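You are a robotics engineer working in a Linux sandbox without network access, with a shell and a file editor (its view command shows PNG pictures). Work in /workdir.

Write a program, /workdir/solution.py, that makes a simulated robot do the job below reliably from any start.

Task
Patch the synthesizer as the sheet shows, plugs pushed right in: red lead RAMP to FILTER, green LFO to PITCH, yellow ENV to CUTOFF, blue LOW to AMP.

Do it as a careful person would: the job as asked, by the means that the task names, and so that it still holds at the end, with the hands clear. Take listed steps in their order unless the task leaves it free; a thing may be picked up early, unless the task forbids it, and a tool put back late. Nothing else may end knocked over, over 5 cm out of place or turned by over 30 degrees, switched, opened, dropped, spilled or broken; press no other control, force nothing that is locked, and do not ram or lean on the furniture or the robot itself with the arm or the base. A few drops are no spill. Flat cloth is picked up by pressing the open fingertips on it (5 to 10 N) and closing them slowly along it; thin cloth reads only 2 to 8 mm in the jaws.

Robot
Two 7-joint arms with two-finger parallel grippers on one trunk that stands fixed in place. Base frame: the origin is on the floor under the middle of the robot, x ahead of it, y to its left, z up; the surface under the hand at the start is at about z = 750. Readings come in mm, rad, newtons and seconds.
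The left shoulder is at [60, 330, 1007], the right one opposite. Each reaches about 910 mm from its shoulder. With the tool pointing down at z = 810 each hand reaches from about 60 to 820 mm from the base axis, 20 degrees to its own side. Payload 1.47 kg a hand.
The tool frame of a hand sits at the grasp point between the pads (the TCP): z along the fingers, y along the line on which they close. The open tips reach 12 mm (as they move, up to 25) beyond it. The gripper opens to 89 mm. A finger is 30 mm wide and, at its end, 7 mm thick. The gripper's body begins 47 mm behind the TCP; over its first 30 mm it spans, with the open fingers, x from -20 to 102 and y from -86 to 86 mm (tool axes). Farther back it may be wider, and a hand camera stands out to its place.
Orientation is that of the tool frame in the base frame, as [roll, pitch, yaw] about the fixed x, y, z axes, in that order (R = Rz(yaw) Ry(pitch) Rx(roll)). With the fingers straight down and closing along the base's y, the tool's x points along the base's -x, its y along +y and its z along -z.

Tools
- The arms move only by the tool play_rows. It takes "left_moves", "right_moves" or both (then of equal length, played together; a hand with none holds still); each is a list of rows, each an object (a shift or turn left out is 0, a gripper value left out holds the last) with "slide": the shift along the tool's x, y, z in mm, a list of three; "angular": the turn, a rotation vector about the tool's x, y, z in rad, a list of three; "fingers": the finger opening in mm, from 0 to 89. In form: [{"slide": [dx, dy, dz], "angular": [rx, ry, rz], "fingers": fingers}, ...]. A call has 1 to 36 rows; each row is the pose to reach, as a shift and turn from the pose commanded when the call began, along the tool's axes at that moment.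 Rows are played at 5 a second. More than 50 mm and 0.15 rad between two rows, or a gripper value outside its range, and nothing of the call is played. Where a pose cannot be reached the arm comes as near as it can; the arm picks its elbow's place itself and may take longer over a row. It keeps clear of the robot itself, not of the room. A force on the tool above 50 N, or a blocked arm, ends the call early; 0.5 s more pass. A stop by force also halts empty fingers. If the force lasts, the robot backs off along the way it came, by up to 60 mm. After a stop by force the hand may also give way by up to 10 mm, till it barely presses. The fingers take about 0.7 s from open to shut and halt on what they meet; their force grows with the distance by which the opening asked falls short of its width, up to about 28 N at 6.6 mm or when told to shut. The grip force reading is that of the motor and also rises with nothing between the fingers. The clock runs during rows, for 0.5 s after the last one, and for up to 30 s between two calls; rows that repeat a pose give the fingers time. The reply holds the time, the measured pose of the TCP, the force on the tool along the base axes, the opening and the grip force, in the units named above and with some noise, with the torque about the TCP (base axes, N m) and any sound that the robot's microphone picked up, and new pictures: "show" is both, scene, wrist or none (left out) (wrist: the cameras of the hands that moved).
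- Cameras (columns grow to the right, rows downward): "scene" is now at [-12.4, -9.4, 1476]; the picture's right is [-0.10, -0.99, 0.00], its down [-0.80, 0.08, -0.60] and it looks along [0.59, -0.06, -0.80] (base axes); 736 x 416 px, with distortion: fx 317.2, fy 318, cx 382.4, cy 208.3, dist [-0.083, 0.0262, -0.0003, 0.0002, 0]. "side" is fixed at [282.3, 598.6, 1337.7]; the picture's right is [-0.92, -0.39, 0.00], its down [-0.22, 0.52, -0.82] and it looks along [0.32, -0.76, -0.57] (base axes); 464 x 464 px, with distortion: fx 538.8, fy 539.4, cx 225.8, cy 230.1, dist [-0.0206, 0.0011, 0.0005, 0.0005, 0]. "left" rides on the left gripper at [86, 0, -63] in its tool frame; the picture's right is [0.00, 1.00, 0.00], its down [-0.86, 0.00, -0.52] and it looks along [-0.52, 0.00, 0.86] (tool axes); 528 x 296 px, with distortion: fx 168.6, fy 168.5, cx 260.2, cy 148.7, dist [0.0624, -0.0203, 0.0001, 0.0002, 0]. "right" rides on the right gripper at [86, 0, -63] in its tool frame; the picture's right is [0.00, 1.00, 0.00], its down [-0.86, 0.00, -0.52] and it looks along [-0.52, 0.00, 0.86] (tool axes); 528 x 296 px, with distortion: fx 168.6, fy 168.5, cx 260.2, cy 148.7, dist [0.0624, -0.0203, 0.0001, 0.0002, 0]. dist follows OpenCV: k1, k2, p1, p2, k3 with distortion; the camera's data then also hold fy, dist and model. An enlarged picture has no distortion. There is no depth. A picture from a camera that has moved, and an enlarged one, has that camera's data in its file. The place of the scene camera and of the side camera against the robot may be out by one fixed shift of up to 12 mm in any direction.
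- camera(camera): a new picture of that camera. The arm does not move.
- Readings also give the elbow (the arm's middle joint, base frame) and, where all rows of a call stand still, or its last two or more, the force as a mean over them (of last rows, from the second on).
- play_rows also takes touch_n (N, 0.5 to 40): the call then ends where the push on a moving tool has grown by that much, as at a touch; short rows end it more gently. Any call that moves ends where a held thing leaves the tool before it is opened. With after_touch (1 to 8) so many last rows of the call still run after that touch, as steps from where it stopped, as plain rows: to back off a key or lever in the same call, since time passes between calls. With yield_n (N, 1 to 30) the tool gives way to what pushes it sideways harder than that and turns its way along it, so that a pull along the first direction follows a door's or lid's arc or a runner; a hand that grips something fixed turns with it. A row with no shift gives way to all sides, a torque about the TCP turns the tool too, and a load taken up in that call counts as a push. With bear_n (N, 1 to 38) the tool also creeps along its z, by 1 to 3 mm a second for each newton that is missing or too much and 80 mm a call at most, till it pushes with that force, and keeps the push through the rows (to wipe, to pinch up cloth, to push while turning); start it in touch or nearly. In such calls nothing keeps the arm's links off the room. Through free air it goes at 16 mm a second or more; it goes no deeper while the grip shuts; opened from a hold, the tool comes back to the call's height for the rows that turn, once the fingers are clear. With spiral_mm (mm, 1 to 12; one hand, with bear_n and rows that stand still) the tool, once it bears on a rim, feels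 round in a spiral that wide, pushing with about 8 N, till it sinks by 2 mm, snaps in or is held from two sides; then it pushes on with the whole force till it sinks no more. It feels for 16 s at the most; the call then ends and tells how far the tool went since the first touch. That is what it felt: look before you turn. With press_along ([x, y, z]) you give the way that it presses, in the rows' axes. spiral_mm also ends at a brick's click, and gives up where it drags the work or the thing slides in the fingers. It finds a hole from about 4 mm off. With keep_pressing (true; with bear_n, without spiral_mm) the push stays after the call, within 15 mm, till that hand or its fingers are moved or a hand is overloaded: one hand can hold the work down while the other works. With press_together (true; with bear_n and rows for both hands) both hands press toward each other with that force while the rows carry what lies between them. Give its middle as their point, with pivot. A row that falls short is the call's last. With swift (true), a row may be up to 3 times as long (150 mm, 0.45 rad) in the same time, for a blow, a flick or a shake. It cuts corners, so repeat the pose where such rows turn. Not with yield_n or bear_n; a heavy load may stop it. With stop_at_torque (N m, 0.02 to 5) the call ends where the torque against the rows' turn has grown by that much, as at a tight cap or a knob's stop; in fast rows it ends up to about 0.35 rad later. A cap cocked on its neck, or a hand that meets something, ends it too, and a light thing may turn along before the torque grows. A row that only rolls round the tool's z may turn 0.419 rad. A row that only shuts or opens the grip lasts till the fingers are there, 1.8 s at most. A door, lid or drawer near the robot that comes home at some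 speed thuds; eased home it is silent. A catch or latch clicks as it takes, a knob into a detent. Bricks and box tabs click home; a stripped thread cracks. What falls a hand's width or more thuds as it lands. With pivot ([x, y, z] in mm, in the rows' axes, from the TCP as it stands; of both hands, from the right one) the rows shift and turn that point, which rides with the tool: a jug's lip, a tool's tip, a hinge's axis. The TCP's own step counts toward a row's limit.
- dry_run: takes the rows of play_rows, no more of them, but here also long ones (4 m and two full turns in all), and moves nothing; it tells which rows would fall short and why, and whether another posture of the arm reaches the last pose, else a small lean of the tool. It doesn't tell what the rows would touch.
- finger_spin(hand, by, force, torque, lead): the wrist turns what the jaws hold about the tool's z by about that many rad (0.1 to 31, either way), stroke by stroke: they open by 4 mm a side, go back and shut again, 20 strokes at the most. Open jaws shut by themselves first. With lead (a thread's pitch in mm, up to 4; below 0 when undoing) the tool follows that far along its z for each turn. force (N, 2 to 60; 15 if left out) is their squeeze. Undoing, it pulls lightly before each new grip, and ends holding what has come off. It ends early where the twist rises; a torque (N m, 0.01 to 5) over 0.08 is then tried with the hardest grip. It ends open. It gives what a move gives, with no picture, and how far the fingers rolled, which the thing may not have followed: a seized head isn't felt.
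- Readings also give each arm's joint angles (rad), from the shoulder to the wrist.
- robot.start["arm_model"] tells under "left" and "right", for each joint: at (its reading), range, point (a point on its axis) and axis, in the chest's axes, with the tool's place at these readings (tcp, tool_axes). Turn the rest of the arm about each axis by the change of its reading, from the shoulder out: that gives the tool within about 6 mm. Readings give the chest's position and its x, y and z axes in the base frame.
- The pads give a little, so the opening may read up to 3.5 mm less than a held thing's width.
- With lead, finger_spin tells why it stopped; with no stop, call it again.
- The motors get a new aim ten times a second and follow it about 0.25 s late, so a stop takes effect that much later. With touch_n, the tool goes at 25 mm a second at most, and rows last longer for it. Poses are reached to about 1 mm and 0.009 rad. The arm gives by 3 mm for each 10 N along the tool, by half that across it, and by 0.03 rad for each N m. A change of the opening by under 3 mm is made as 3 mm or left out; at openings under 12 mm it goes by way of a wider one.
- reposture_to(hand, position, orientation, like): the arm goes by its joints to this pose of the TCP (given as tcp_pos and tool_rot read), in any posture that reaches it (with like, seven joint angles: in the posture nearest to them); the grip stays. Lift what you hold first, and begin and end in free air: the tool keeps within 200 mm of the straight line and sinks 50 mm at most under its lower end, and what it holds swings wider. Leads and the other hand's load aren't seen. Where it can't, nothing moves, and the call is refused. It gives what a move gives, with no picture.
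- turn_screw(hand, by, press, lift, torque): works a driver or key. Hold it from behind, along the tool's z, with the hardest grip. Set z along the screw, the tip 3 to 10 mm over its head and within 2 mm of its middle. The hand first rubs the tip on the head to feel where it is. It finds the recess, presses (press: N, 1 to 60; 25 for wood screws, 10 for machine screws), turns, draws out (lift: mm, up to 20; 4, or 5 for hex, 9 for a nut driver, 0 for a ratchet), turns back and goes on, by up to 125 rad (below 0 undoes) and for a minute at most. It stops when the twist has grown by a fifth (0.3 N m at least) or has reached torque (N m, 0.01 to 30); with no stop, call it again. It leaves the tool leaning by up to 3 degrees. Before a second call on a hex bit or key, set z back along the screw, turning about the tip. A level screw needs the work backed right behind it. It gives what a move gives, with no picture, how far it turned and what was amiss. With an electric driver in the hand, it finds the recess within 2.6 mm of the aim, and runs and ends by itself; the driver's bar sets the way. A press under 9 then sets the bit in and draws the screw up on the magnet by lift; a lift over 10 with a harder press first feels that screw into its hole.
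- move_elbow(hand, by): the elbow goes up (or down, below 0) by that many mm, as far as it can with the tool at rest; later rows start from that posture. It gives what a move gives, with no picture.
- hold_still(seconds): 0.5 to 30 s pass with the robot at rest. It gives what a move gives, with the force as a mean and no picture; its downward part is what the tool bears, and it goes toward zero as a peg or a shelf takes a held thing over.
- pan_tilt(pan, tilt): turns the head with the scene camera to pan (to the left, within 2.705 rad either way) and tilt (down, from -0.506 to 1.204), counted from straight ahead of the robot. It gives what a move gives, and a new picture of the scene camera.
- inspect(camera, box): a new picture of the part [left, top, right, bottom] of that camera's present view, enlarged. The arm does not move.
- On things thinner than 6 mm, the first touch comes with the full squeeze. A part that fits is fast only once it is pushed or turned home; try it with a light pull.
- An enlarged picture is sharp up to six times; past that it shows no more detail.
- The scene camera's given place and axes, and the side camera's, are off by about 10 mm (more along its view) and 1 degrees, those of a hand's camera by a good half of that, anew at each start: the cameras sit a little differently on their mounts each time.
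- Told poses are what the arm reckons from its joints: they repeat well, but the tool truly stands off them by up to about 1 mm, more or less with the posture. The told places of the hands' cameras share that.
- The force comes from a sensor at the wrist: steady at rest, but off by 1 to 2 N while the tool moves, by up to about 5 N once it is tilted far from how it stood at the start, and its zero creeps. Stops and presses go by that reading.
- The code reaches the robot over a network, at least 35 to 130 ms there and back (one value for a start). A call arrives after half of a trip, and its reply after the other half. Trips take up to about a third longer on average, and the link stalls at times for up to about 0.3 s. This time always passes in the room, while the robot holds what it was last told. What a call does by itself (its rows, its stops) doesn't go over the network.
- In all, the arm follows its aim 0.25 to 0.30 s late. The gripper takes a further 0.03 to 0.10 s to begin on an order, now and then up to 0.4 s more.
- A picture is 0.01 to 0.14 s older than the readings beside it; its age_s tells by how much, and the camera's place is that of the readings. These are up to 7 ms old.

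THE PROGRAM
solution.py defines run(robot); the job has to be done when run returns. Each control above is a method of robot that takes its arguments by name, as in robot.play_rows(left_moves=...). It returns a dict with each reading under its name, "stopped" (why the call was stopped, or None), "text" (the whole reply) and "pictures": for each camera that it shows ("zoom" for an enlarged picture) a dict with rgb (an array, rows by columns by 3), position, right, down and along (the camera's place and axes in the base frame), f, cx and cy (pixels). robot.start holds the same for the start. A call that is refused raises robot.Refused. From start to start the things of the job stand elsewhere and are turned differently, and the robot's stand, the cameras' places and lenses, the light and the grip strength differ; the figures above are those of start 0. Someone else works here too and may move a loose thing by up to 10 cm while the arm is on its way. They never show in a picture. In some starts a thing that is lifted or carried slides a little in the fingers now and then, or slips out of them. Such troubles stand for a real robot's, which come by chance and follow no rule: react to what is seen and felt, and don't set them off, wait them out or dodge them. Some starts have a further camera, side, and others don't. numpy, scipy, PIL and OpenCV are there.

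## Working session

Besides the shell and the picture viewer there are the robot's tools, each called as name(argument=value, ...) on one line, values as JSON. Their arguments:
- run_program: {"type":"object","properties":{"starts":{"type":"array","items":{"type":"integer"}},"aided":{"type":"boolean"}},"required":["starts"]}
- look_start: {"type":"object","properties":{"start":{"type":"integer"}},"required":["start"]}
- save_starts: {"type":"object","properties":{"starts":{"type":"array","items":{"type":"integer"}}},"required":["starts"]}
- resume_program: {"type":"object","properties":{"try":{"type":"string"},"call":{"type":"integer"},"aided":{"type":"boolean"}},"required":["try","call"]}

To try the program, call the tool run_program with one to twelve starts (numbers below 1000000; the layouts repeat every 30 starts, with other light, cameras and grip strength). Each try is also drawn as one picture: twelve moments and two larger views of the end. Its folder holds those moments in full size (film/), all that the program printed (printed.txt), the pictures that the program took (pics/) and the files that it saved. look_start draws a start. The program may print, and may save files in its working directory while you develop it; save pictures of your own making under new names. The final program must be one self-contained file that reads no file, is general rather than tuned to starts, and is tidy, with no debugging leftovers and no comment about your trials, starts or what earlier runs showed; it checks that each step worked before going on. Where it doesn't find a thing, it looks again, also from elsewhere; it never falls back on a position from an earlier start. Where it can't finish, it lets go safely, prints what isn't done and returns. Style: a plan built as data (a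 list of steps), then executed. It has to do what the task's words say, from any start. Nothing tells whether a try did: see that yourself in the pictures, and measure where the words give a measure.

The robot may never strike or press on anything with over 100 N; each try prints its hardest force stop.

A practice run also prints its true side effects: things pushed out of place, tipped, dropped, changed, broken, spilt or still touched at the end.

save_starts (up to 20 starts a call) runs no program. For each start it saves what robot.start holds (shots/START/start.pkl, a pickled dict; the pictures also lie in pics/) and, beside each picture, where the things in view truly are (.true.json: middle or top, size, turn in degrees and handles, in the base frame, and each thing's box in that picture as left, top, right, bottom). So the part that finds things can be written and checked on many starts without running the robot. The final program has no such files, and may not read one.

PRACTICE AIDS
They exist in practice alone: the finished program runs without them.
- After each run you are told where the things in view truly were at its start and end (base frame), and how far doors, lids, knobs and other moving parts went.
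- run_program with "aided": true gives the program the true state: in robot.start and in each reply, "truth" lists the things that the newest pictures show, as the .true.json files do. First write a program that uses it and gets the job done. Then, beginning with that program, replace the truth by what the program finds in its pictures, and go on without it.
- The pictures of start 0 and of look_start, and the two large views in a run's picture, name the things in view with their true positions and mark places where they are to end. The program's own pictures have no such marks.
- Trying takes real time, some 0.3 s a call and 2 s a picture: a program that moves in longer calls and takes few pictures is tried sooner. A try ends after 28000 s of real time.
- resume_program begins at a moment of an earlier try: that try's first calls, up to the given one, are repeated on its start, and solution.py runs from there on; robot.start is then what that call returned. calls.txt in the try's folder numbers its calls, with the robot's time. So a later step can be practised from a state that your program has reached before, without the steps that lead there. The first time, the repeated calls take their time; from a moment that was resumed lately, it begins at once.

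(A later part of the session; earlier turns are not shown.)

```bash
cd /workdir && ls && wc -l src/*.py && cat dev/mock.py
```

```text
__pycache__
dev
pics
runs
shots
solution.py
src
start0
tmp
  169 src/a_head.py
  256 src/b_arm.py
   84 src/c_view.py
  159 src/d_panel.py
  138 src/e_plugs.py
   99 src/f_bench.py
  533 src/g_job.py
   42 src/t_survey.py
   79 src/z_dev.py
 1559 total
import os; os.environ['OMP_NUM_THREADS']='1'; os.environ['OPENBLAS_NUM_THREADS']='1'
import sys; sys.path.insert(0,'/workdir/dev')
from lib import *
PARTS=['a_head.py','b_arm.py','c_view.py','d_panel.py','e_plugs.py','f_bench.py','g_job.py']
def trial(n):
    G=build(PARTS); globals().update({k:v for k,v in G.items() if k!='run'})
    S=pickle.load(open(f'/workdir/shots/{n}/start.pkl','rb'))
    T=[t for f in glob.glob(f'/workdir/shots/{n}/pics/*.true.json') for t in json.load(open(f))['things']]
    sy=[t for t in T if t['name']=='patch synthesizer']
    if not sy: return f'{n} no synth'
    pose=np.array([*sy[0]['centre'][:2],(sy[0]['yaw']+90)*DEG]); loose={}
    for c in COLOURS:
        ts={tuple(t['centre']):t for t in T if t['name']==c+' plug'}.values()
        loose[c]=[Plug(np.array([*t['centre'][:2],757.])-6.5*heading((t['yaw']-90)*DEG),heading((t['yaw']-90)*DEG)) for t in ts]
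        if not loose[c]: loose[c]=[Plug(np.array([pose[0]-60,pose[1]+(230 if c in('red','green') else -230)+k,757.]),heading(0)) for k in (0,42)]
    out=[f'== {n} {pose*[1,1,57]}']
    class Robot:
        class Refused(Exception): pass
        def __init__(s):
            s.start=S; s.arm={h:Arm(S,h) for h in SIDES}; s.q={h:np.array(S[h+'_joint angles']) for h in SIDES}; s.op={h:89 for h in SIDES}
        def reply(s,**k):
            r=dict(stopped=None,**k)
            for h in SIDES:
                p,R,_,_=s.arm[h].forward(s.q[h]); r.update({h+'_tcp_pos':p[0],h+'_tool_rot':Rot.from_matrix(R[0]).as_euler('xyz'),h+'_joint angles':s.q[h],h+'_opening':s.op[h]})
            return r
        def reposture_to(s,hand,position,orientation,like):
            d=np.abs(np.array(like)-s.q[hand]).max()
            s.q[hand]=np.array(like); out[-1]+=f' ~{d:.1f}'; return s.reply()
        def play_rows(s,left_moves=None,right_moves=None,**k):
            h='left' if left_moves else 'right'; p,R,_,_=s.arm[h].forward(s.q[h]); rows=left_moves or right_moves; assert len(rows)<=36
            for r in rows:
                if 'fingers' in r: s.op[h]=r['fingers'] or 14
            for r in rows[::-4][::-1]:
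                if 'slide' in r:
                    q,ok=s.arm[h].solve(p+R[0]@r['slide'],R@turn(r['angular']),s.q[h][None],8)
                    if ok[0]: s.q[h]=q[0]
                    else: out[-1]+=' SHORT'; break
            return s.reply(**({'heard':'snap'} if 'bear_n' in k else {}))
    def calibrate(j):
        j.bench.panel.pose=pose; j.bench.corner=pose[:2]-(335,540); j.ready=True; j.bench.sheet=(np.array([max(pose[0]+185,max(p.shoulder[0] for ps in loose.values() for p in ps)+60),pose[1]-150,750]),turn([0,27*DEG,0])); j.bench.loose=loose
    def survey(j):
        for h in j.hands: j.park(h)
        j.bench.cords={c:np.vstack([spine(p,np.arange(-30,200,8)) for p in ps]) for c,ps in loose.items() if ps}
    Job.calibrate,Job.survey=calibrate,survey; Job.check_hold=lambda *a:None; Job.aim=lambda j,h,m:(*pose_for(h.held,j.bench.socket(m.jack),h.pose[1][:,1]),m.jack=='AMP'); Camera.look=lambda *a:None
    G['Silhouette']=lambda *a:None; G['spot_plugs']=lambda *a:[]; G['measure_plug']=lambda s,g,b:g
    def hook(name,after):
        f=getattr(Job,name)
        def g(j,*a): r=f(j,*a); after(j,r,*a); return r
        setattr(Job,name,g)
    def picked(j,g,m): out.append(f'  {m.jack:6} {g.hand.side[0]} {g.plug.shoulder[:2].round()} {azimuth_of(g.plug.tail)/DEG:.0f} lean {g.grip.lean/DEG:.0f} {g.grip[2:] if g.grip[2:]!=(28,6) else ""} c{g.cost:.1f}{"" if g.direct else " RELOC"}')
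    def laid(j,tip,h,m):
        c,jack,_=m; out[-1]+=f' top{azimuth_of(h.pose[1][:,0])/DEG:.0f}'
        d=j.bench.socket(jack).shoulder-tip; u=unit(d*[1,1,0]); loose[c]=[Plug(tip+70*u,u)]; out[-1]+=f' lay {azimuth_of(-d)/DEG%360:.0f}/{np.hypot(*d[:2]):.0f}'
    def carried(j,r,h,*a): out[-1]+=f' az {azimuth_of(h.pose[1][:,2])/DEG:.0f}'
    pd=Job.put_down
    def put(j,h,m):
        c=m.colour; held=h.held; pd(j,h,m); h.held=held; p=h.plug; h.held=None; loose[c]=[Plug(np.array([*p.shoulder[:2],757]),p.tail)]+loose[c]
    Job.put_down=put
    hook('pick_up',picked); hook('lay_out',laid); hook('carry',carried)
    G['print']=lambda s:out.append('  !! '+s)
    t=time.time(); G['run'](Robot()); out[-1]+=f' {time.time()-t:.0f}s'
    return '\n'.join(out)
if __name__=='__main__':
    from multiprocessing import Pool
    with Pool(2) as p:
        for r in p.imap(trial,[int(a) for a in sys.argv[1:]]): print(r,flush=True)
```

```bash
cd /workdir && cat src/a_head.py src/b_arm.py src/c_view.py
```

```text
"""Patch the synthesizer: each plug is taken across its barrel, turned upright and pushed into its jack.

Lengths are in mm, angles in rad, forces in N. The panel frame has its origin in the LFO jack,
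x away from the player, y to the player's left and z up.
"""
from collections import Counter, namedtuple
from functools import lru_cache
from itertools import product

import cv2
import numpy as np
from scipy.ndimage import map_coordinates
from scipy.optimize import least_squares
from scipy.spatial.transform import Rotation as Rot

PATCH = [("red", "RAMP", "FILTER"), ("green", "LFO", "PITCH"), ("yellow", "ENV", "CUTOFF"), ("blue", "LOW", "AMP")]

# The synthesizer and its leads.
ROWS = [("RAMP", "PULSE", "LFO", "ENV", "LOW"), ("PITCH", "FILTER", "GATE", "CUTOFF", "AMP")]
JACKS = {name: np.array([-47.0 * i, 90.0 - 45.0 * j, 0.0]) for i, row in enumerate(ROWS) for j, name in enumerate(row)}
TABLE_Z, CASE_HEIGHT = 750.0, 56.0
CASE_FRONT, CASE_BACK, CASE_SIDE, CHEEK_Y = -84.0, 86.0, 129.0, 124.0
PIN, BARREL, BOOT, RADIUS, CORD = 30.0, 29.5, 13.5, 7.0, 380.0

SIDES = {"left": 1, "right": -1}
GENTLE = 4.0  # the force that counts as a touch
UP = np.array([0.0, 0.0, 1.0])
DEG = np.pi / 180

Box = namedtuple("Box", "centre axes half")
Plug = namedtuple("Plug", "shoulder tail")  # where the pin meets the barrel, and the unit vector toward the cord


class Trouble(Exception):
    """A step did not go as planned; it may be tried again after a fresh look."""


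class Refusal(Trouble):
    """The robot did not take a call, and nothing moved."""


# ---------------------------------------------------------------- geometry

def unit(v):
    return v / np.maximum(np.linalg.norm(v, axis=-1, keepdims=True), 1e-9)


def dist(a, b):
    return np.linalg.norm(np.asarray(a) - b, axis=-1)


def wrap(angle):
    return (angle + np.pi) % (2 * np.pi) - np.pi


def heading(azimuth, slope=0.0):
    return np.array([np.cos(azimuth) * np.cos(slope), np.sin(azimuth) * np.cos(slope), np.sin(slope)])


def azimuth_of(v):
    return np.arctan2(v[1], v[0])


def turn(vector):
    return Rot.from_rotvec(vector).as_matrix()


def turn_between(a, b):
    """The rotation vector that takes the axes a to the axes b."""
    return Rot.from_matrix(b @ a.T).as_rotvec()


def tool_axes(azimuth, tilt):
    """Fingers swung from straight down toward the azimuth by tilt, with the camera ahead of or above them."""
    x, z = heading(azimuth, tilt), heading(azimuth, tilt - np.pi / 2)
    return np.stack([x, np.cross(z, x), z], 1)


def box_between(low, high, origin=np.zeros(3), axes=np.eye(3)):
    low, high = np.array(low, float), np.array(high, float)
    return Box(origin + axes @ (low + high) / 2, axes, (high - low) / 2)


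def rod(a, b, radius):
    along = unit(b - a)
    across = unit(np.cross(along, UP if abs(along[2]) < 0.9 else [0.0, 1.0, 0.0]))
    return Box((a + b) / 2, np.stack([along, across, np.cross(along, across)], 1),
               np.array([dist(a, b) / 2, radius, radius]))


def gaps(points, boxes):
    """For each point a lower bound of its distance to the boxes; below zero inside of one."""
    points = np.asarray(points, np.float32)
    flat = points.reshape(-1, 3).T
    gap = np.full(flat.shape[1], 1e3, np.float32)
    for centre, axes, half in boxes:
        local = np.abs(axes.T.astype(np.float32) @ flat - (centre @ axes).astype(np.float32)[:, None])
        gap = np.minimum(gap, (local - half.astype(np.float32)[:, None]).max(0))
    return gap.reshape(points.shape[:-1])


def skin(near, far, step):
    """Points on the solid between two rectangles, each given as (x0, x1, y0, y1, z)."""
    near, far = np.array(near, float), np.array(far, float)
    size = np.maximum(near[[1, 3]] - near[[0, 2]], far[[1, 3]] - far[[0, 2]])
    counts = np.ceil(np.append(size, np.abs(far - near).max()) / step).astype(int) + 1
    grid = np.array(list(product(*(np.linspace(0, 1, n) for n in counts))))
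    u, v, w = grid[((grid == 0) | (grid == 1)).any(1)].T
    x0, x1, y0, y1, z = near[:, None] + (far - near)[:, None] * w
    return np.stack([x0 + (x1 - x0) * u, y0 + (y1 - y0) * v, z], 1)


PAD_HALF, PAD_END = 16.0, 24.5
PALM = np.vstack([skin((-22, 22, -51, 51, -47), (-38, 38, -51, 51, -160), 17),
                  skin((-57, -33, -17, 17, -80), (-57, -33, -17, 17, -121), 14),
                  skin((85, 95, -14, 14, -64), (70, 108, -14, 14, -86), 14),
                  skin((70, 108, -14, 14, -86), (30, 75, -14, 14, -122), 14)])


@lru_cache(maxsize=None)
def hull(opening):
    """Points on the hand, in the tool frame, for openings of up to 40."""
    y = opening / 2
    finger = np.vstack([skin((-PAD_HALF, PAD_HALF, y, y + 7, PAD_END), (-PAD_HALF, PAD_HALF, y, y + 12, 17), 8),
                        skin((-PAD_HALF, PAD_HALF, y, y + 12, 17), (-PAD_HALF, PAD_HALF, y, y + 14, -22), 13),
                        skin((-12, 12, y, y + 14, -22), (-12, 12, y + 30, y + 52, -42), 12),
                        skin((-12, 12, y + 30, y + 52, -42), (-12, 12, y + 30, y + 52, -54), 12)])
    return np.vstack([finger, finger * [1, -1, 1], PALM])


def placed(points, pos, rot):
    """Points of the tool frame in the base frame, for one pose or many."""
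    return np.asarray(pos)[..., None, :] + points @ np.swapaxes(rot, -1, -2)


def plug_in_hand(lean, depth, start):
    """A plug between the pads, in the tool frame.

    Its tail is turned by lean from the camera's side toward the wrist. The pads begin at start
    behind its shoulder and reach past its axis by depth.
    """
    tail = np.array([np.cos(lean), 0.0, -np.sin(lean)])
    past = np.sign(np.cos(lean)) * np.array([np.sin(lean), 0.0, np.cos(lean)])
    corners = np.array([[-PAD_HALF, 0.0, PAD_END], [PAD_HALF, 0.0, PAD_END]])
    return Plug(((corners @ tail).min() - start) * tail + ((corners @ past).max() - depth) * past, tail)


def middle(plug):
    return plug.shoulder + plug.tail * BARREL / 2


def spine(plug, lengths):
    """Points on a plug's axis, at these distances behind its shoulder."""
    return plug.shoulder + np.outer(lengths, plug.tail)


def underside(plug):
    """The height of a lying plug's lowest point."""
    return (spine(plug, (-PIN, 0, BARREL))[:, 2] - (3.0, RADIUS, RADIUS)).min()


def pose_for(held, plug, across):
    """The tool pose that puts a plug held as `held` onto `plug`, with the tool's y toward `across`."""
    def frame(tail, y):
        y = unit(y - tail * (y @ tail))
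        return np.stack([tail, y, np.cross(tail, y)], 1)
    rot = frame(plug.tail, across) @ frame(held.tail, np.array([0.0, 1.0, 0.0])).T
    return plug.shoulder - rot @ held.shoulder, rot


# ---------------------------------------------------------------- arms

class Arm:
    """Kinematics of one arm, for many postures at once."""

    SEEDS = np.array([[-1.3, -0.4, -1.0, 0.9, -2.9, 0.4, -2.9], [1.3, 1.0, 1.0, 2.5, 2.9, 1.8, 2.9]])
    STRAIGHT_ELBOW, LINK_RADIUS = 2.72, np.repeat([65.0, 62.0, 46.0], 5)

    def __init__(self, start, side):
        model = start["arm_model"][side]
        axes, origin = np.array(start["chest axes"]).T, np.array(start["chest position"])
        self.at = np.array(model["at"])
        self.low, self.high = np.array(model["range"]).T
        self.high[3] = min(self.high[3], self.STRAIGHT_ELBOW + 0.1)
        self.point = np.array(model["point"]) @ axes.T + origin
        self.axis = unit(np.array(model["axis"]) @ axes.T)
        self.tcp = axes @ model["tcp"] + origin
        self.tool = Rot.from_matrix(axes @ np.array(model["tool_axes"]).T).as_matrix()
        self.random = np.random.default_rng(0)

    def forward(self, q):
        """The tool's position and axes, and each joint's point and axis."""
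        q = np.atleast_2d(q) - self.at
        rot, shift = np.tile(np.eye(3), (len(q), 1, 1)), np.zeros((len(q), 3))
        points, axes = np.empty((len(q), 7, 3)), np.empty((len(q), 7, 3))
        for i, (point, axis) in enumerate(zip(self.point, self.axis)):
            points[:, i], axes[:, i] = rot @ point + shift, rot @ axis
            k, a = np.cross(np.eye(3), axis), q[:, i, None, None]
            rot = rot @ (np.eye(3) + np.sin(a) * k + (1 - np.cos(a)) * (k @ k))
            shift = points[:, i] - rot @ point
        return rot @ self.tcp + shift, rot @ self.tool, points, axes

    def links(self, points):
        """Centres of the balls, of LINK_RADIUS, that cover the arm."""
        chain, t = points[:, [1, 3, 4, 6], None], np.linspace(0, 1, 5)[:, None]
        return (chain[:, :-1] * (1 - t) + chain[:, 1:] * t).reshape(len(points), -1, 3)

    def solve(self, pos, rot, seeds, rounds):
        """Damped least squares from each seed, shunning the joint limits; also tells which ones arrived."""
        q, low, high = np.array(seeds, float), self.low + 0.12, self.high - 0.12
        for k in range(rounds + 1):
            p, r, points, axes = self.forward(q)
            error = np.hstack([(pos - p) / 300, Rot.from_matrix(rot @ r.transpose(0, 2, 1)).as_rotvec()])
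            if k == rounds:
                return q, np.abs(error).max(1) < 3e-3
            jac = np.concatenate([np.cross(axes, p[:, None] - points) / 300, axes], 2)
            push = 0.3 * (np.maximum(low + 0.35 - q, 0) - np.maximum(q - high + 0.35, 0)) * (k < rounds - 4)
            rest = error - np.einsum("nij,ni->nj", jac, push)
            gram = jac.transpose(0, 2, 1) @ jac + 1e-4 * np.eye(6)
            step = push + (jac @ np.linalg.solve(gram, rest[..., None]))[..., 0]
            q = np.clip(q + step / np.maximum(1, np.abs(step).max(1, keepdims=True) / 0.4), low, high)

    def strain(self, q):
        """A cost for joints near their limits, a swung-out elbow and a wrist bent the wrong way."""
        room = np.minimum(q - self.low, self.high - q)
        return (4 * np.maximum(0.4 - room, 0).sum(-1) + 0.5 * np.abs(q[..., 2]) ** 2
                + 4 * np.maximum(0.35 - q[..., 5], 0))

    def postures(self, chains, now, tries):
        """Postures along chains of poses, from `now` and random seeds: the chain's index and its postures."""
        pos = np.array([[p for p, _ in chain] for chain in chains])
        rot = np.array([[r for _, r in chain] for chain in chains])
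        index = np.repeat(np.arange(len(chains)), tries + 1)
        q = self.random.uniform(*self.SEEDS, (len(index), 7))
        q[::tries + 1] = now
        q, ok = self.solve(pos[index, -1], rot[index, -1], q, 28)
        index, path = index[ok], q[ok, None]
        for k in range(pos.shape[1] - 2, -1, -1):
            if not len(index):
                return index, np.empty((0, pos.shape[1], 7))
            q, ok = self.solve(pos[index, k], rot[index, k], path[:, 0], 12)
            ok &= np.abs(q - path[:, 0]).max(1) < 0.5 + dist(pos[index, k], pos[index, k + 1]) / 250
            index, path = index[ok], np.concatenate([q[:, None], path], 1)[ok]
        return index, path


class Hand:
    """One hand of the robot: its readings and its moves. `held` is the plug in it, in the tool frame."""

    COARSE = hull(40)[::3]

    def __init__(self, link, side):
        self.link, self.side, self.sign = link, side, SIDES[side]
        self.arm = Arm(link.robot.start, side)
        self.camera = Camera(link, side, link.robot.start["pictures"][side], self)
        self.held = None

    def read(self, name):
        return np.array(self.link.now[f"{self.side}_{name}"], float)

    @property
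    def pose(self):
        return self.read("tcp_pos"), Rot.from_euler("xyz", self.read("tool_rot")).as_matrix()

    @property
    def joints(self):
        return self.read("joint angles")

    @property
    def plug(self):
        pos, rot = self.pose
        return Plug(pos + rot @ self.held.shoulder, rot @ self.held.tail)

    def take(self, plug):
        """Note that this plug is held; the pads keep it in the plane between them."""
        pos, rot = self.pose
        tail = unit(plug.tail @ rot * [1, 0, 1])
        self.held = Plug((middle(plug) - pos) @ rot * [1, 0, 1] - tail * BARREL / 2, tail)

    def boxes(self):
        """The room that this arm takes up."""
        pos, rot, points, _ = self.arm.forward(self.joints)
        chain = points[0, [1, 3, 4, 6]]
        return [rod(a, b, 55.0) for a, b in zip(chain, chain[1:])] + [
            box_between((-45, -65, -160), (105, 65, 25), pos[0], rot[0])]

    def command(self, name, **arguments):
        """Make a call that moves this hand; tell whether it was stopped."""
        reply = self.link.call(name, **arguments)
        self.link.moved = True
        if self.held is not None and self.read("opening") < 2 * RADIUS - 4.5:
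            self.held = None
            raise Trouble(f"the plug slipped out of the {self.side} hand")
        return bool(reply["stopped"])

    def play(self, rows, **options):
        return self.command("play_rows", **{f"{self.side}_moves": rows}, **options)

    def slide(self, goal, axes=None, step=30.0, touch=None):
        """Go straight to a pose, or only till a touch of that many N; tell whether something stopped the hand."""
        pos, rot = self.pose
        shift, swing = (goal - pos) @ rot, np.zeros(3) if axes is None else turn_between(rot, axes) @ rot
        count = int(max(min(np.linalg.norm(shift) / step, 34), np.linalg.norm(swing) / 0.1)) + 1
        rows = [{"slide": (shift * k / count).tolist(), "angular": (swing * k / count).tolist()}
                for k in range(1, count + 1)]
        return self.play(rows + rows[-1:], **({"touch_n": touch} if touch else {}))

    def shift(self, by, **options):
        return self.slide(self.pose[0] + by, **options)

    def feel_to(self, goal, axes=None, touch=GENTLE):
        """Go straight to a pose through what should be free air."""
        if self.slide(goal, axes, step=12.0, touch=touch):
            raise Trouble(f"the {self.side} hand met something on its way")
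        if dist(self.pose[0], goal) > 6:
            raise Trouble(f"the {self.side} hand fell short of its goal")

    def grip(self, opening):
        if opening:
            self.held = None
        self.play([{"fingers": opening}] * 4)
        return float(self.read("opening"))

    def swing(self, q):
        """Go by the joints to a posture."""
        pos, rot, _, _ = self.arm.forward(q)
        stopped = self.command("reposture_to", hand=self.side, position=pos[0].tolist(), like=q.tolist(),
                               orientation=Rot.from_matrix(rot[0]).as_euler("xyz").tolist())
        if stopped or dist(self.pose[0], pos[0]) > 15:
            raise Trouble(f"the {self.side} arm was stopped on its way")

    def room(self, q, boxes, points=None):
        """How far arm and hand stay from the boxes, for postures in an array of any shape."""
        pos, rot, joints, _ = self.arm.forward(q.reshape(-1, 7))
        gap = (gaps(self.arm.links(joints), boxes) - self.arm.LINK_RADIUS).min(1)
        if points is not None:
            gap = np.minimum(gap, gaps(placed(points, pos, rot), boxes).min(1))
        return gap.reshape(q.shape[:-1])

    def line_cost(self, a, b, boxes, extra):
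        """The cost of straight joint moves from postures a to postures b; 100 and more where they hit something.

        extra(positions, axes) adds a cost for poses of the tool on the way.
        """
        a, b = np.broadcast_arrays(np.atleast_2d(a), np.atleast_2d(b))
        t = np.linspace(0, 1, 12)[1:, None]
        q = a[:, None] * (1 - t) + b[:, None] * t
        points = self.COARSE if self.held is None else np.vstack([self.COARSE, spine(self.held, (-PIN, 0))])
        gap = self.room(q, boxes, points).min(1)
        cost = 0.5 * np.linalg.norm(b - a, axis=1) + np.maximum(35 - gap, 0) / 10 + 100 * (gap < 5)
        if extra is not None:
            pos, rot, _, _ = self.arm.forward(q.reshape(-1, 7))
            cost += extra(pos, rot).reshape(q.shape[:2]).max(1)
        return cost

    def route(self, goals, costs, boxes, extra):
        """The best of the goal postures, and the way there: straight, or by one posture in between."""
        now = self.joints
        near = np.argsort(costs + 0.5 * np.linalg.norm(goals - now, axis=1))[:60]
        total = costs[near] + self.line_cost(now, goals[near], boxes, extra)
        best, way = near[total.argmin()], []
        if total.min() > costs[near[0]] + 0.5 * np.linalg.norm(goals[near[0]] - now) + 1:
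            random = self.arm.random
            pick = random.choice(np.append(near[:8], best), 240)
            via = now + (goals[pick] - now) * random.uniform(0.2, 0.8, (240, 1)) + random.normal(0, 0.3, (240, 7))
            via = np.clip(via, self.arm.low + 0.15, self.arm.high - 0.15)
            around = (costs[pick] + self.line_cost(now, via, boxes, extra)
                      + self.line_cost(via, goals[pick], boxes, extra) + 0.3)
            if around.min() < total.min():
                best, way, total = pick[around.argmin()], [via[around.argmin()]], around
        if total.min() >= 100:
            raise Trouble(f"the {self.side} arm has no free way to its goal")
        return best, way + [goals[best]]

    def reach(self, chains, boxes, tries=10):
        """Postures that follow chains of poses with the arm in the clear: chain index, postures and cost."""
        index, path = self.arm.postures(chains, self.joints, tries) if len(chains) else ([], [])
        if not len(index):
            return np.empty(0, int), np.empty((0, 1, 7)), np.empty(0)
        gap = self.room(path, boxes).min(1)
        cost = self.arm.strain(path).max(1) + np.maximum(30 - gap, 0) / 15
        return index[gap > 0], path[gap > 0], cost[gap > 0]

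    def efforts(self, chains, boxes):
        """The cost of each chain of poses in its best posture; infinite where there is none."""
        index, _, cost = self.reach(chains, boxes)
        best = np.full(len(chains), np.inf)
        np.minimum.at(best, index, cost)
        return best

    def travel(self, chains, costs, boxes, extra=None, tries=16):
        """Go to the first pose of the best chain of poses, and give that chain's index."""
        index, path, cost = self.reach(chains, boxes, tries)
        if not len(index):
            raise Trouble(f"the {self.side} hand cannot reach its goal")
        cost = cost + np.asarray(costs, float)[index]
        for parts in (1, 2, 3, 3, 3):
            best, way = self.route(path[:, 0], cost, boxes, extra)
            try:
                for q in way:
                    for part in np.linspace(self.joints, q, parts + 1)[1:]:
                        self.swing(part)
            except Refusal:
                cost[np.abs(path[:, 0] - way[-1]).max(1) < 0.3] += parts - 1
            else:
                self.play([{}])
                return index[best]
        raise Trouble(f"the {self.side} arm was refused every way to its goal")


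class Link:
    """The robot and its latest readings."""

    def __init__(self, robot):
        self.robot, self.now, self.last, self.moved = robot, dict(robot.start), {}, True

    def call(self, name, **arguments):
        try:
            reply = getattr(self.robot, name)(**arguments)
        except self.robot.Refused as refusal:
            raise Refusal(f"{name} was refused: {refusal}") from None
        self.last = reply
        self.now.update(reply)
        return reply


# ---------------------------------------------------------------- cameras

def camera_frame(picture):
    axes = np.array([picture["right"], picture["down"], picture["along"]], float).T
    return np.array(picture["position"], float), Rot.from_matrix(axes).as_matrix()


class View:
    """An enlarged picture, free of distortion, with the camera that took it."""

    def __init__(self, camera, picture):
        self.camera, self.rgb = camera, np.asarray(picture["rgb"])
        self.told = camera_frame(picture)
        self.f, self.middle = picture["f"], np.array([picture["cx"], picture["cy"]], float)
        self.size = np.array(self.rgb.shape[1::-1])

    def frame(self, fix=None):
        """The camera's place and axes, with the error of its mounting taken out."""
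        fix = self.camera.fix if fix is None else fix
        pos, axes = self.told
        return pos + axes @ fix[:3], axes @ turn(fix[3:])

    def project(self, points, fix=None):
        pos, axes = self.frame(fix)
        local = (points - pos) @ axes
        return self.middle + self.f * local[..., :2] / np.maximum(local[..., 2:], 1.0)

    def scale(self, points):
        """Pixels for each mm at these points."""
        pos, axes = self.frame()
        return self.f / np.maximum((points - pos) @ axes[:, 2], 1.0)

    def on_level(self, pixels, z):
        """Where the rays through these pixels meet the height z."""
        pos, axes = self.frame()
        flat = (np.asarray(pixels, float) - self.middle) / self.f
        rays = np.concatenate([flat, np.ones_like(flat[..., :1])], -1) @ axes.T
        return pos + rays * ((z - pos[2]) / np.minimum(rays[..., 2:], -1e-3))

    def shows(self, pixels, margin=0):
        return ((pixels >= margin) & (pixels <= self.size - 1 - margin)).all(-1)

    def sample(self, image, points):
        """The image's values at a grid of points; zero outside of it."""
        return cv2.remap(image, self.project(points).astype(np.float32), None, cv2.INTER_LINEAR)


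class Camera:
    """The scene camera or a hand's camera; `fix` is the error of its mounting, as a shift and a turn."""

    def __init__(self, link, name, picture, hand=None):
        self.link, self.name, self.hand, self.lens = link, name, hand, picture
        self.fix = np.zeros(6)
        self.doubt = np.array([10.0, 10.0, 30.0, DEG, DEG, DEG]) * (0.6 if hand else 1.0)
        pos, axes = camera_frame(picture)
        tcp, rot = hand.pose if hand else (np.zeros(3), np.eye(3))
        self.mount = rot.T @ (pos - tcp), rot.T @ axes

    def look(self, points=None):
        """A picture enlarged onto these points, or of all that the camera sees."""
        size = np.array(self.lens["rgb"].shape[1::-1], float)
        low, high = np.zeros(2), size
        if points is not None:
            tcp, rot = self.hand.pose if self.hand else (np.zeros(3), np.eye(3))
            local = (points - tcp - rot @ self.mount[0]) @ rot @ self.mount[1]
            flat = np.clip(local[:, :2] / np.maximum(local[:, 2:], 1.0), -1.6, 1.6)
            k1, k2 = self.lens.get("dist", (0, 0))[:2]
            r2 = (flat ** 2).sum(1, keepdims=True)
            pixels = flat * (1 + k1 * r2 + k2 * r2 ** 2) * self.lens["f"] + [self.lens["cx"], self.lens["cy"]]
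            span = size * np.clip((np.ptp(pixels, axis=0) / size).max(), 1 / 6, 1)
            low = np.clip((pixels.min(0) + pixels.max(0) - span) / 2, 0, size - span)
            high = low + span
        box = [int(round(v)) for v in (*low, *high)]
        return View(self, self.link.call("inspect", camera=self.name, box=box)["pictures"]["zoom"])

    def aim(self, target, distance, rot):
        """The tool pose with these axes from which a hand's camera looks straight at the target."""
        return target - rot @ (self.mount[0] + distance * self.mount[1][:, 2]), rot


def around(point, x, y=None, z=0.0):
    return point + np.array(list(product((-x, x), (-(y or x), y or x), (-z, z))))
```

```bash
cd /workdir && cat src/d_panel.py src/e_plugs.py
```

```text
# ---------------------------------------------------------------- finding the synthesizer

def panel_grid(x0, x1, y0, y1, step):
    x, y = np.meshgrid(np.arange(x0, x1 + step / 2, step), np.arange(y0, y1 + step / 2, step), indexing="ij")
    return np.stack([x, y, np.zeros_like(x)], -1)


def blurred(image, sigma):
    return cv2.GaussianBlur(image, (0, 0), max(float(sigma), 0.3))


def peak(scores):
    """The highest score and its place, to a fraction of a cell; None for the place if it lies on the border."""
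    i, j = np.unravel_index(scores.argmax(), scores.shape)
    if not (0 < i < scores.shape[0] - 1 and 0 < j < scores.shape[1] - 1):
        return scores[i, j], None
    lines = scores[i - 1:i + 2, j], scores[i, j - 1:j + 2]
    return scores[i, j], np.array([i, j]) + [(a - c) / min(2 * (a - 2 * b + c), -1e-9) for a, b, c in lines]


class Panel:
    """Where the synthesizer stands: pose is (x, y, yaw) and z the height of its panel.

    Until the cameras are calibrated the panel may look too large or small; a pose then has a scale as well.
    """

    STEP, FACE, TOLERANCE = 0.5, (-80.0, 26.0, -118.0, 118.0), 2.5
    GRID = panel_grid(*FACE, STEP)

    def __init__(self):
        self.pose, self.z, self.calibrated = None, TABLE_Z + CASE_HEIGHT, False
        x, y = self.GRID[..., 0], self.GRID[..., 1]
        face = np.zeros(x.shape, np.float32)
        for jack in JACKS.values():
            ring = np.hypot(x - jack[0], y - jack[1])
            face[(ring > 3.8) & (ring < 9.2)] = 0.6
            face[(abs(x + 20) < 6.5) & (abs(y - jack[1]) < 21)] = 0.8
            face[(abs(x + 67) < 4) & (abs(y - jack[1]) < 17)] = 0.4
        self.face = blurred(face, 1.5)
        self.marks = [(jack, np.array([11.5, 11.5])) for jack in JACKS.values()]

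    @property
    def yaw(self):
        return self.pose[2]

    @property
    def table(self):
        return self.z - CASE_HEIGHT

    def to_base(self, points, pose=None):
        x, y, yaw, scale = (*(self.pose if pose is None else pose), 1.0)[:4]
        return scale * np.asarray(points, float) @ turn(UP * yaw).T + [x, y, self.z]

    def to_panel(self, points):
        return (points - self.to_base(np.zeros(3))) @ turn(UP * self.yaw)

    def box(self, low, high):
        return box_between(low, high, self.to_base(np.zeros(3)), turn(UP * self.yaw))

    def outline(self, margin=0.0):
        return self.to_base(around(np.array([-25.0, 0.0, 0.0]), 65 + margin, 130 + margin))

    def shades(self, view, place, blur):
        """The view's brightness, smoothed over blur mm; strong colours count as dark."""
        return blurred(np.sqrt(view.rgb.min(2).astype(np.float32) + 4), blur * view.scale(place))

    def search(self, view, guess, reach, swing):
        """The pose, within reach and swing of the guess, at which the view looks most like the panel."""
        step, (x0, x1, y0, y1) = 2.0, self.FACE
        image = self.shades(view, self.to_base(np.zeros(3), guess), 1.2)
        pattern = blurred(self.face, 2.4)[::4, ::4]
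        pattern = pattern - blurred(pattern, 5)
        grid, best = panel_grid(x0 - reach, x1 + reach, y0 - reach, y1 + reach, step), (0.0, None)
        yaws = guess[2] + np.linspace(-swing, swing, 2 * int(swing / (2.5 * DEG)) + 1)
        for rest in product(yaws) if self.calibrated else product(yaws, (0.86, 0.93, 1.0, 1.07, 1.15)):
            pose = (*guess[:2], *rest)
            flat = view.sample(image, self.to_base(grid, pose))
            flat = flat - blurred(flat, 5)
            flat = flat / (np.sqrt(blurred(flat ** 2, 8)) + 0.3)
            score, cell = peak(cv2.matchTemplate(flat, pattern, cv2.TM_CCORR) / np.abs(pattern).sum())
            if cell is not None and score > best[0]:
                best = score, np.array([*self.to_base([*(cell * step - reach), 0], pose)[:2], *rest])
        return best

    def match(self, view, pose, marks, slack):
        """Those of the marks that the view shows near their places for this pose, and their pixels."""
        image = self.shades(view, self.to_base(np.zeros(3), pose), 0.4)
        points, pixels = [], []
        for mark, half in marks:
            (i, j), (di, dj) = ((mark[:2] - self.FACE[::2]) / self.STEP).astype(int), (half / self.STEP).astype(int)
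            x, y = half + slack
            grid = self.to_base(panel_grid(-x, x, -y, y, self.STEP) + mark, pose)
            if not view.shows(view.project(grid[[0, 0, -1, -1], [0, -1, 0, -1]])).all():
                continue
            pattern = self.face[i - di:i + di + 1, j - dj:j + dj + 1]
            score, cell = peak(cv2.matchTemplate(view.sample(image, grid), pattern, cv2.TM_CCOEFF_NORMED))
            if cell is not None and score > 0.68:
                points.append(mark)
                pixels.append(view.project(self.to_base(mark + [*(cell * self.STEP - slack), 0], pose)))
        return np.array(points), np.array(pixels)

    def sight(self, view, guess, reach=130.0, swing=30 * DEG):
        """The panel in one view: its pose, the marks seen and their pixels; None if it is not there."""
        _, pose = self.search(view, guess, reach, swing)
        for slack in (7.0, 3.0):
            if pose is None:
                return None
            points, pixels = self.match(view, pose, self.marks, slack)
            if len(points) < 4:
                return None
            seen = view.on_level(pixels, self.z)
            pose = least_squares(lambda p: (self.to_base(points, p) - seen)[:, :2].ravel(), pose,
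                                 loss="cauchy", x_scale="jac").x
        good = dist(self.to_base(points, pose), seen) < 4
        if good.sum() < 4 or np.ptp(points[good, 1]) < 40:
            return None
        return pose[:3], points[good], pixels[good]

    def see_jack(self, view, jack):
        """Where a near view shows a jack; None if there is none about where it should be."""
        _, pixels = self.match(view, self.pose, [(JACKS[jack], np.array([10.0, 10.0]))], 6.0)
        return view.on_level(pixels[0], self.z) if len(pixels) else None

    def calibrate(self, sightings):
        """Fit the cameras' mountings and the panel's place to several views; give the misfit left."""
        cameras = list(dict.fromkeys(view.camera for view, _, _ in sightings))
        doubt = np.concatenate([camera.doubt for camera in cameras])

        def misfit(x):
            fixes = dict(zip(cameras, (x[4:] * doubt).reshape(-1, 6)))
            errors = []
            for view, points, pixels in sightings:
                places = self.to_base(points, x[:3]) + UP * x[3]
                errors.append((view.project(places, fixes[view.camera]) - pixels) / view.scale(places)[:, None])
            return np.concatenate(errors).ravel()

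        start = np.concatenate([self.pose[:3], [0.0], np.concatenate([camera.fix for camera in cameras]) / doubt])
        x = least_squares(lambda x: np.concatenate([misfit(x) / 0.6, x[3:4] / 1.5, x[4:]]), start,
                          loss="soft_l1", f_scale=2.0, x_scale="jac").x
        error = float(np.percentile(np.abs(misfit(x)), 95))
        if error <= self.TOLERANCE:
            self.pose, self.z, self.calibrated = x[:3], self.z + x[3], True
            for camera, fix in zip(cameras, (x[4:] * doubt).reshape(-1, 6)):
                camera.fix = fix
        return error

    def learn(self, sightings):
        """Take the panel's real look, lettering included, from the calibrated views."""
        faces = []
        for view, _, _ in sightings:
            grid = self.to_base(self.GRID)
            face = view.sample(self.shades(view, grid[0, 0], 0.4), grid)
            shown = view.shows(view.project(grid))
            faces.append(np.where(shown, (face - face[shown].mean()) / face[shown].std(), np.nan))
        self.face = np.nan_to_num(np.nanmedian(faces, 0)).astype(np.float32)
        self.marks += [(np.array([x, JACKS[name][1], 0.0]), np.array([9.0, 18.0]))
                       for x in (-20.0, -67.0) for name in ROWS[0]]


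# ---------------------------------------------------------------- finding plugs

# Hue and its tolerance, in degrees, and the saturation that marks the core of each lead's colour.
COLOURS = {"red": (-5, 15, 0.36), "green": (135, 45, 0.24), "yellow": (48, 13, 0.48), "blue": (220, 25, 0.3)}


def colour_mask(view, colour, scale):
    """Pixels of a colour: its saturated cores, grown over gloss and shade to where the chroma falls off."""
    hue, tolerance, core = COLOURS[colour]
    image = blurred(view.rgb.astype(np.float32), 0.7)
    grey = np.median(image[::4, ::4].reshape(-1, 3), 0) + 5
    h, s, v = cv2.split(cv2.cvtColor(image * np.clip(grey.mean() / grey, 0.85, 1.2), cv2.COLOR_RGB2HSV))
    chroma = s * v * (np.abs((h - hue + 180) % 360 - 180) < tolerance)

    def widest(values, mm):
        size = 2 * max(int(round(mm * scale)), 2) + 1
        return cv2.dilate(values, cv2.getStructuringElement(cv2.MORPH_ELLIPSE, (size, size)))

    near_core = widest((chroma > core * (v + 12)).astype(np.uint8), 6.0)
    return near_core & (chroma > 0.4 * widest(chroma, 2.5)) & (chroma > 0.3 * core * v + 6)


class Silhouette:
    """What a view shows of one colour, as the signed distance to its edge in pixels; below zero inside."""

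    def __init__(self, view, colour, near):
        self.view, mask = view, colour_mask(view, colour, view.scale(near))
        _, labels, stats, _ = cv2.connectedComponentsWithStats(1 - mask, connectivity=4)
        mask[(stats[:, cv2.CC_STAT_AREA] < 70 * view.scale(near) ** 2)[labels]] = 1
        inside, outside = (cv2.distanceTransform(m, cv2.DIST_L2, cv2.DIST_MASK_PRECISE) for m in (mask, 1 - mask))
        self.edge = blurred(np.minimum(outside - inside + mask - 0.5, 500), 0.8)

    def depth(self, points):
        """How far, in mm, the points appear outside of the colour."""
        pixels = self.view.project(points)
        edge = map_coordinates(self.edge, [pixels[..., 1], pixels[..., 0]], order=1, mode="nearest")
        return np.where(self.view.shows(pixels), edge / self.view.scale(points), 10.0)

    def cores(self):
        """The pixels that lie deepest inside of the colour, the deepest first, and their depths in pixels."""
        rows, columns = np.nonzero((self.edge <= cv2.erode(self.edge, np.ones((5, 5)))) & (self.edge < -1.5))
        order = np.argsort(self.edge[rows, columns])[:400]
        return np.stack([columns, rows], 1)[order], -self.edge[rows, columns][order]

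    def bearings(self, plug):
        """Unit vectors across the plug: sideways as seen from the camera, and toward the cord in the picture."""
        ray = unit(plug.shoulder + plug.tail * BARREL / 2 - self.view.frame()[0])
        side = unit(np.cross(plug.tail, ray))
        return side, np.cross(side, plug.tail) * -np.sign(plug.tail @ ray + 1e-9)

    def misfit(self, plug):
        """How far the plug's outline lies from the colour's edge, point by point."""
        side, back = self.bearings(plug)
        along, radius, angle = OUTLINE.T[:, :, None]
        return self.depth(plug.shoulder + along * plug.tail + radius * (np.cos(angle) * side + np.sin(angle) * back))

    def likeness(self, plug):
        """From 0 to 1: is the colour where the plug's barrel and boot would be, and not beside them?"""
        side, _ = self.bearings(plug)
        along, across, weight = PROBES.T
        inside = np.clip(0.5 - self.depth(plug.shoulder + along[:, None] * plug.tail + across[:, None] * side), 0, 1)
        return float(inside @ weight)


def plug_outline():
    """Points of a plug's outline, as distance from the shoulder, radius and angle round the axis."""
    flanks = [(a, RADIUS, 0) for a in np.linspace(3, BARREL - 3, 6)]
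    boot = [(BARREL + 4, 4.0, 0), (BARREL + 8, 3.3, 0)]
    rims = [(0, RADIUS, -a * DEG) for a in (25, 40, 50, 58)] + [(BARREL, RADIUS, a * DEG) for a in (15, 30)]
    half = np.array(flanks + boot + rims)
    return np.vstack([half, half * [1, 1, -1] + [0, 0, np.pi]])


def plug_probes():
    """Points in and beside a plug, as distance from the shoulder, distance aside and weight."""
    groups = [(0.8, product(np.linspace(2, BARREL - 2, 6), (-4.5, 0, 4.5))),
              (0.2, product(BARREL + np.array([3, 6, 9, 13]), (0,))),
              (-0.5, product(np.linspace(2, BARREL - 2, 6), (-10, 10))),
              (-0.3, product((-8, -12, -16), (-2, 0, 2))),
              (-0.3, product(BARREL + np.array([8, 12]), (-7, 7)))]
    groups = [(weight, list(points)) for weight, points in groups]
    return np.array([(*point, weight / len(points)) for weight, points in groups for point in points])


OUTLINE, PROBES = plug_outline(), plug_probes()


def fit_plug(silhouettes, guess, doubts):
    """The plug that fits the silhouettes best, and the misfit of most of its outline.

    doubts(plug) gives the departures from what is expected, each in units of its uncertainty.
    """
    side = unit(np.cross(guess.tail, UP if abs(guess.tail[2]) < 0.9 else [1.0, 0.0, 0.0]))
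    other = np.cross(guess.tail, side)

    def plug_at(x):
        tail = unit(guess.tail + (x[3] * side + x[4] * other) / 25)
        return Plug(guess.shoulder + x[:3] + (guess.tail - tail) * BARREL / 2, tail)

    def errors(x, soft):
        plug = plug_at(x)
        misfit = np.concatenate([s.misfit(plug) for s in silhouettes])
        return np.concatenate([np.sign(misfit) * soft * np.sqrt(np.log1p((misfit / soft) ** 2)) / 0.8, doubts(plug)])

    x = np.zeros(5)
    for soft in (4.0, 0.8):
        x = least_squares(lambda v: errors(v - 100, soft), x + 100, diff_step=5e-4, max_nfev=25, xtol=1e-5).x - 100
    plug = plug_at(x)
    return plug, max(float(np.percentile(np.abs(s.misfit(plug)), 70)) for s in silhouettes)


def lying_on(z, height=2.0, slope=0.15):
    return lambda plug: [(underside(plug) - z) / height, plug.tail[2] / slope]


def spot_plugs(silhouette, level):
    """Plugs in one view, the likeliest first; they lie on the height level(pixel), which is None where none can."""
    view, tried, found = silhouette.view, [], []
    for pixel, depth in zip(*silhouette.cores()):
        z = level(pixel)
        if z is None:
            continue
        place = view.on_level(pixel, z + RADIUS)
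        if not 3.8 < depth / view.scale(place) < 16 or any(dist(place, p) < 13 for p in tried):
            continue
        tried.append(place)
        tails = [heading(a * DEG) for a in range(0, 360, 15)]
        guess = max((Plug(place - tail * a, tail) for tail in tails for a in (7, 12, 16, 20, 25)),
                    key=silhouette.likeness)
        plug, _ = fit_plug([silhouette], guess, lying_on(z))
        found.append((silhouette.likeness(plug), plug))
    plugs = []
    for likeness, plug in sorted(found, key=lambda item: -item[0]):
        if likeness > 0.55 and all(dist(middle(plug), middle(other)) > 13 for _, other in plugs):
            plugs.append((likeness, plug))
    return plugs
```

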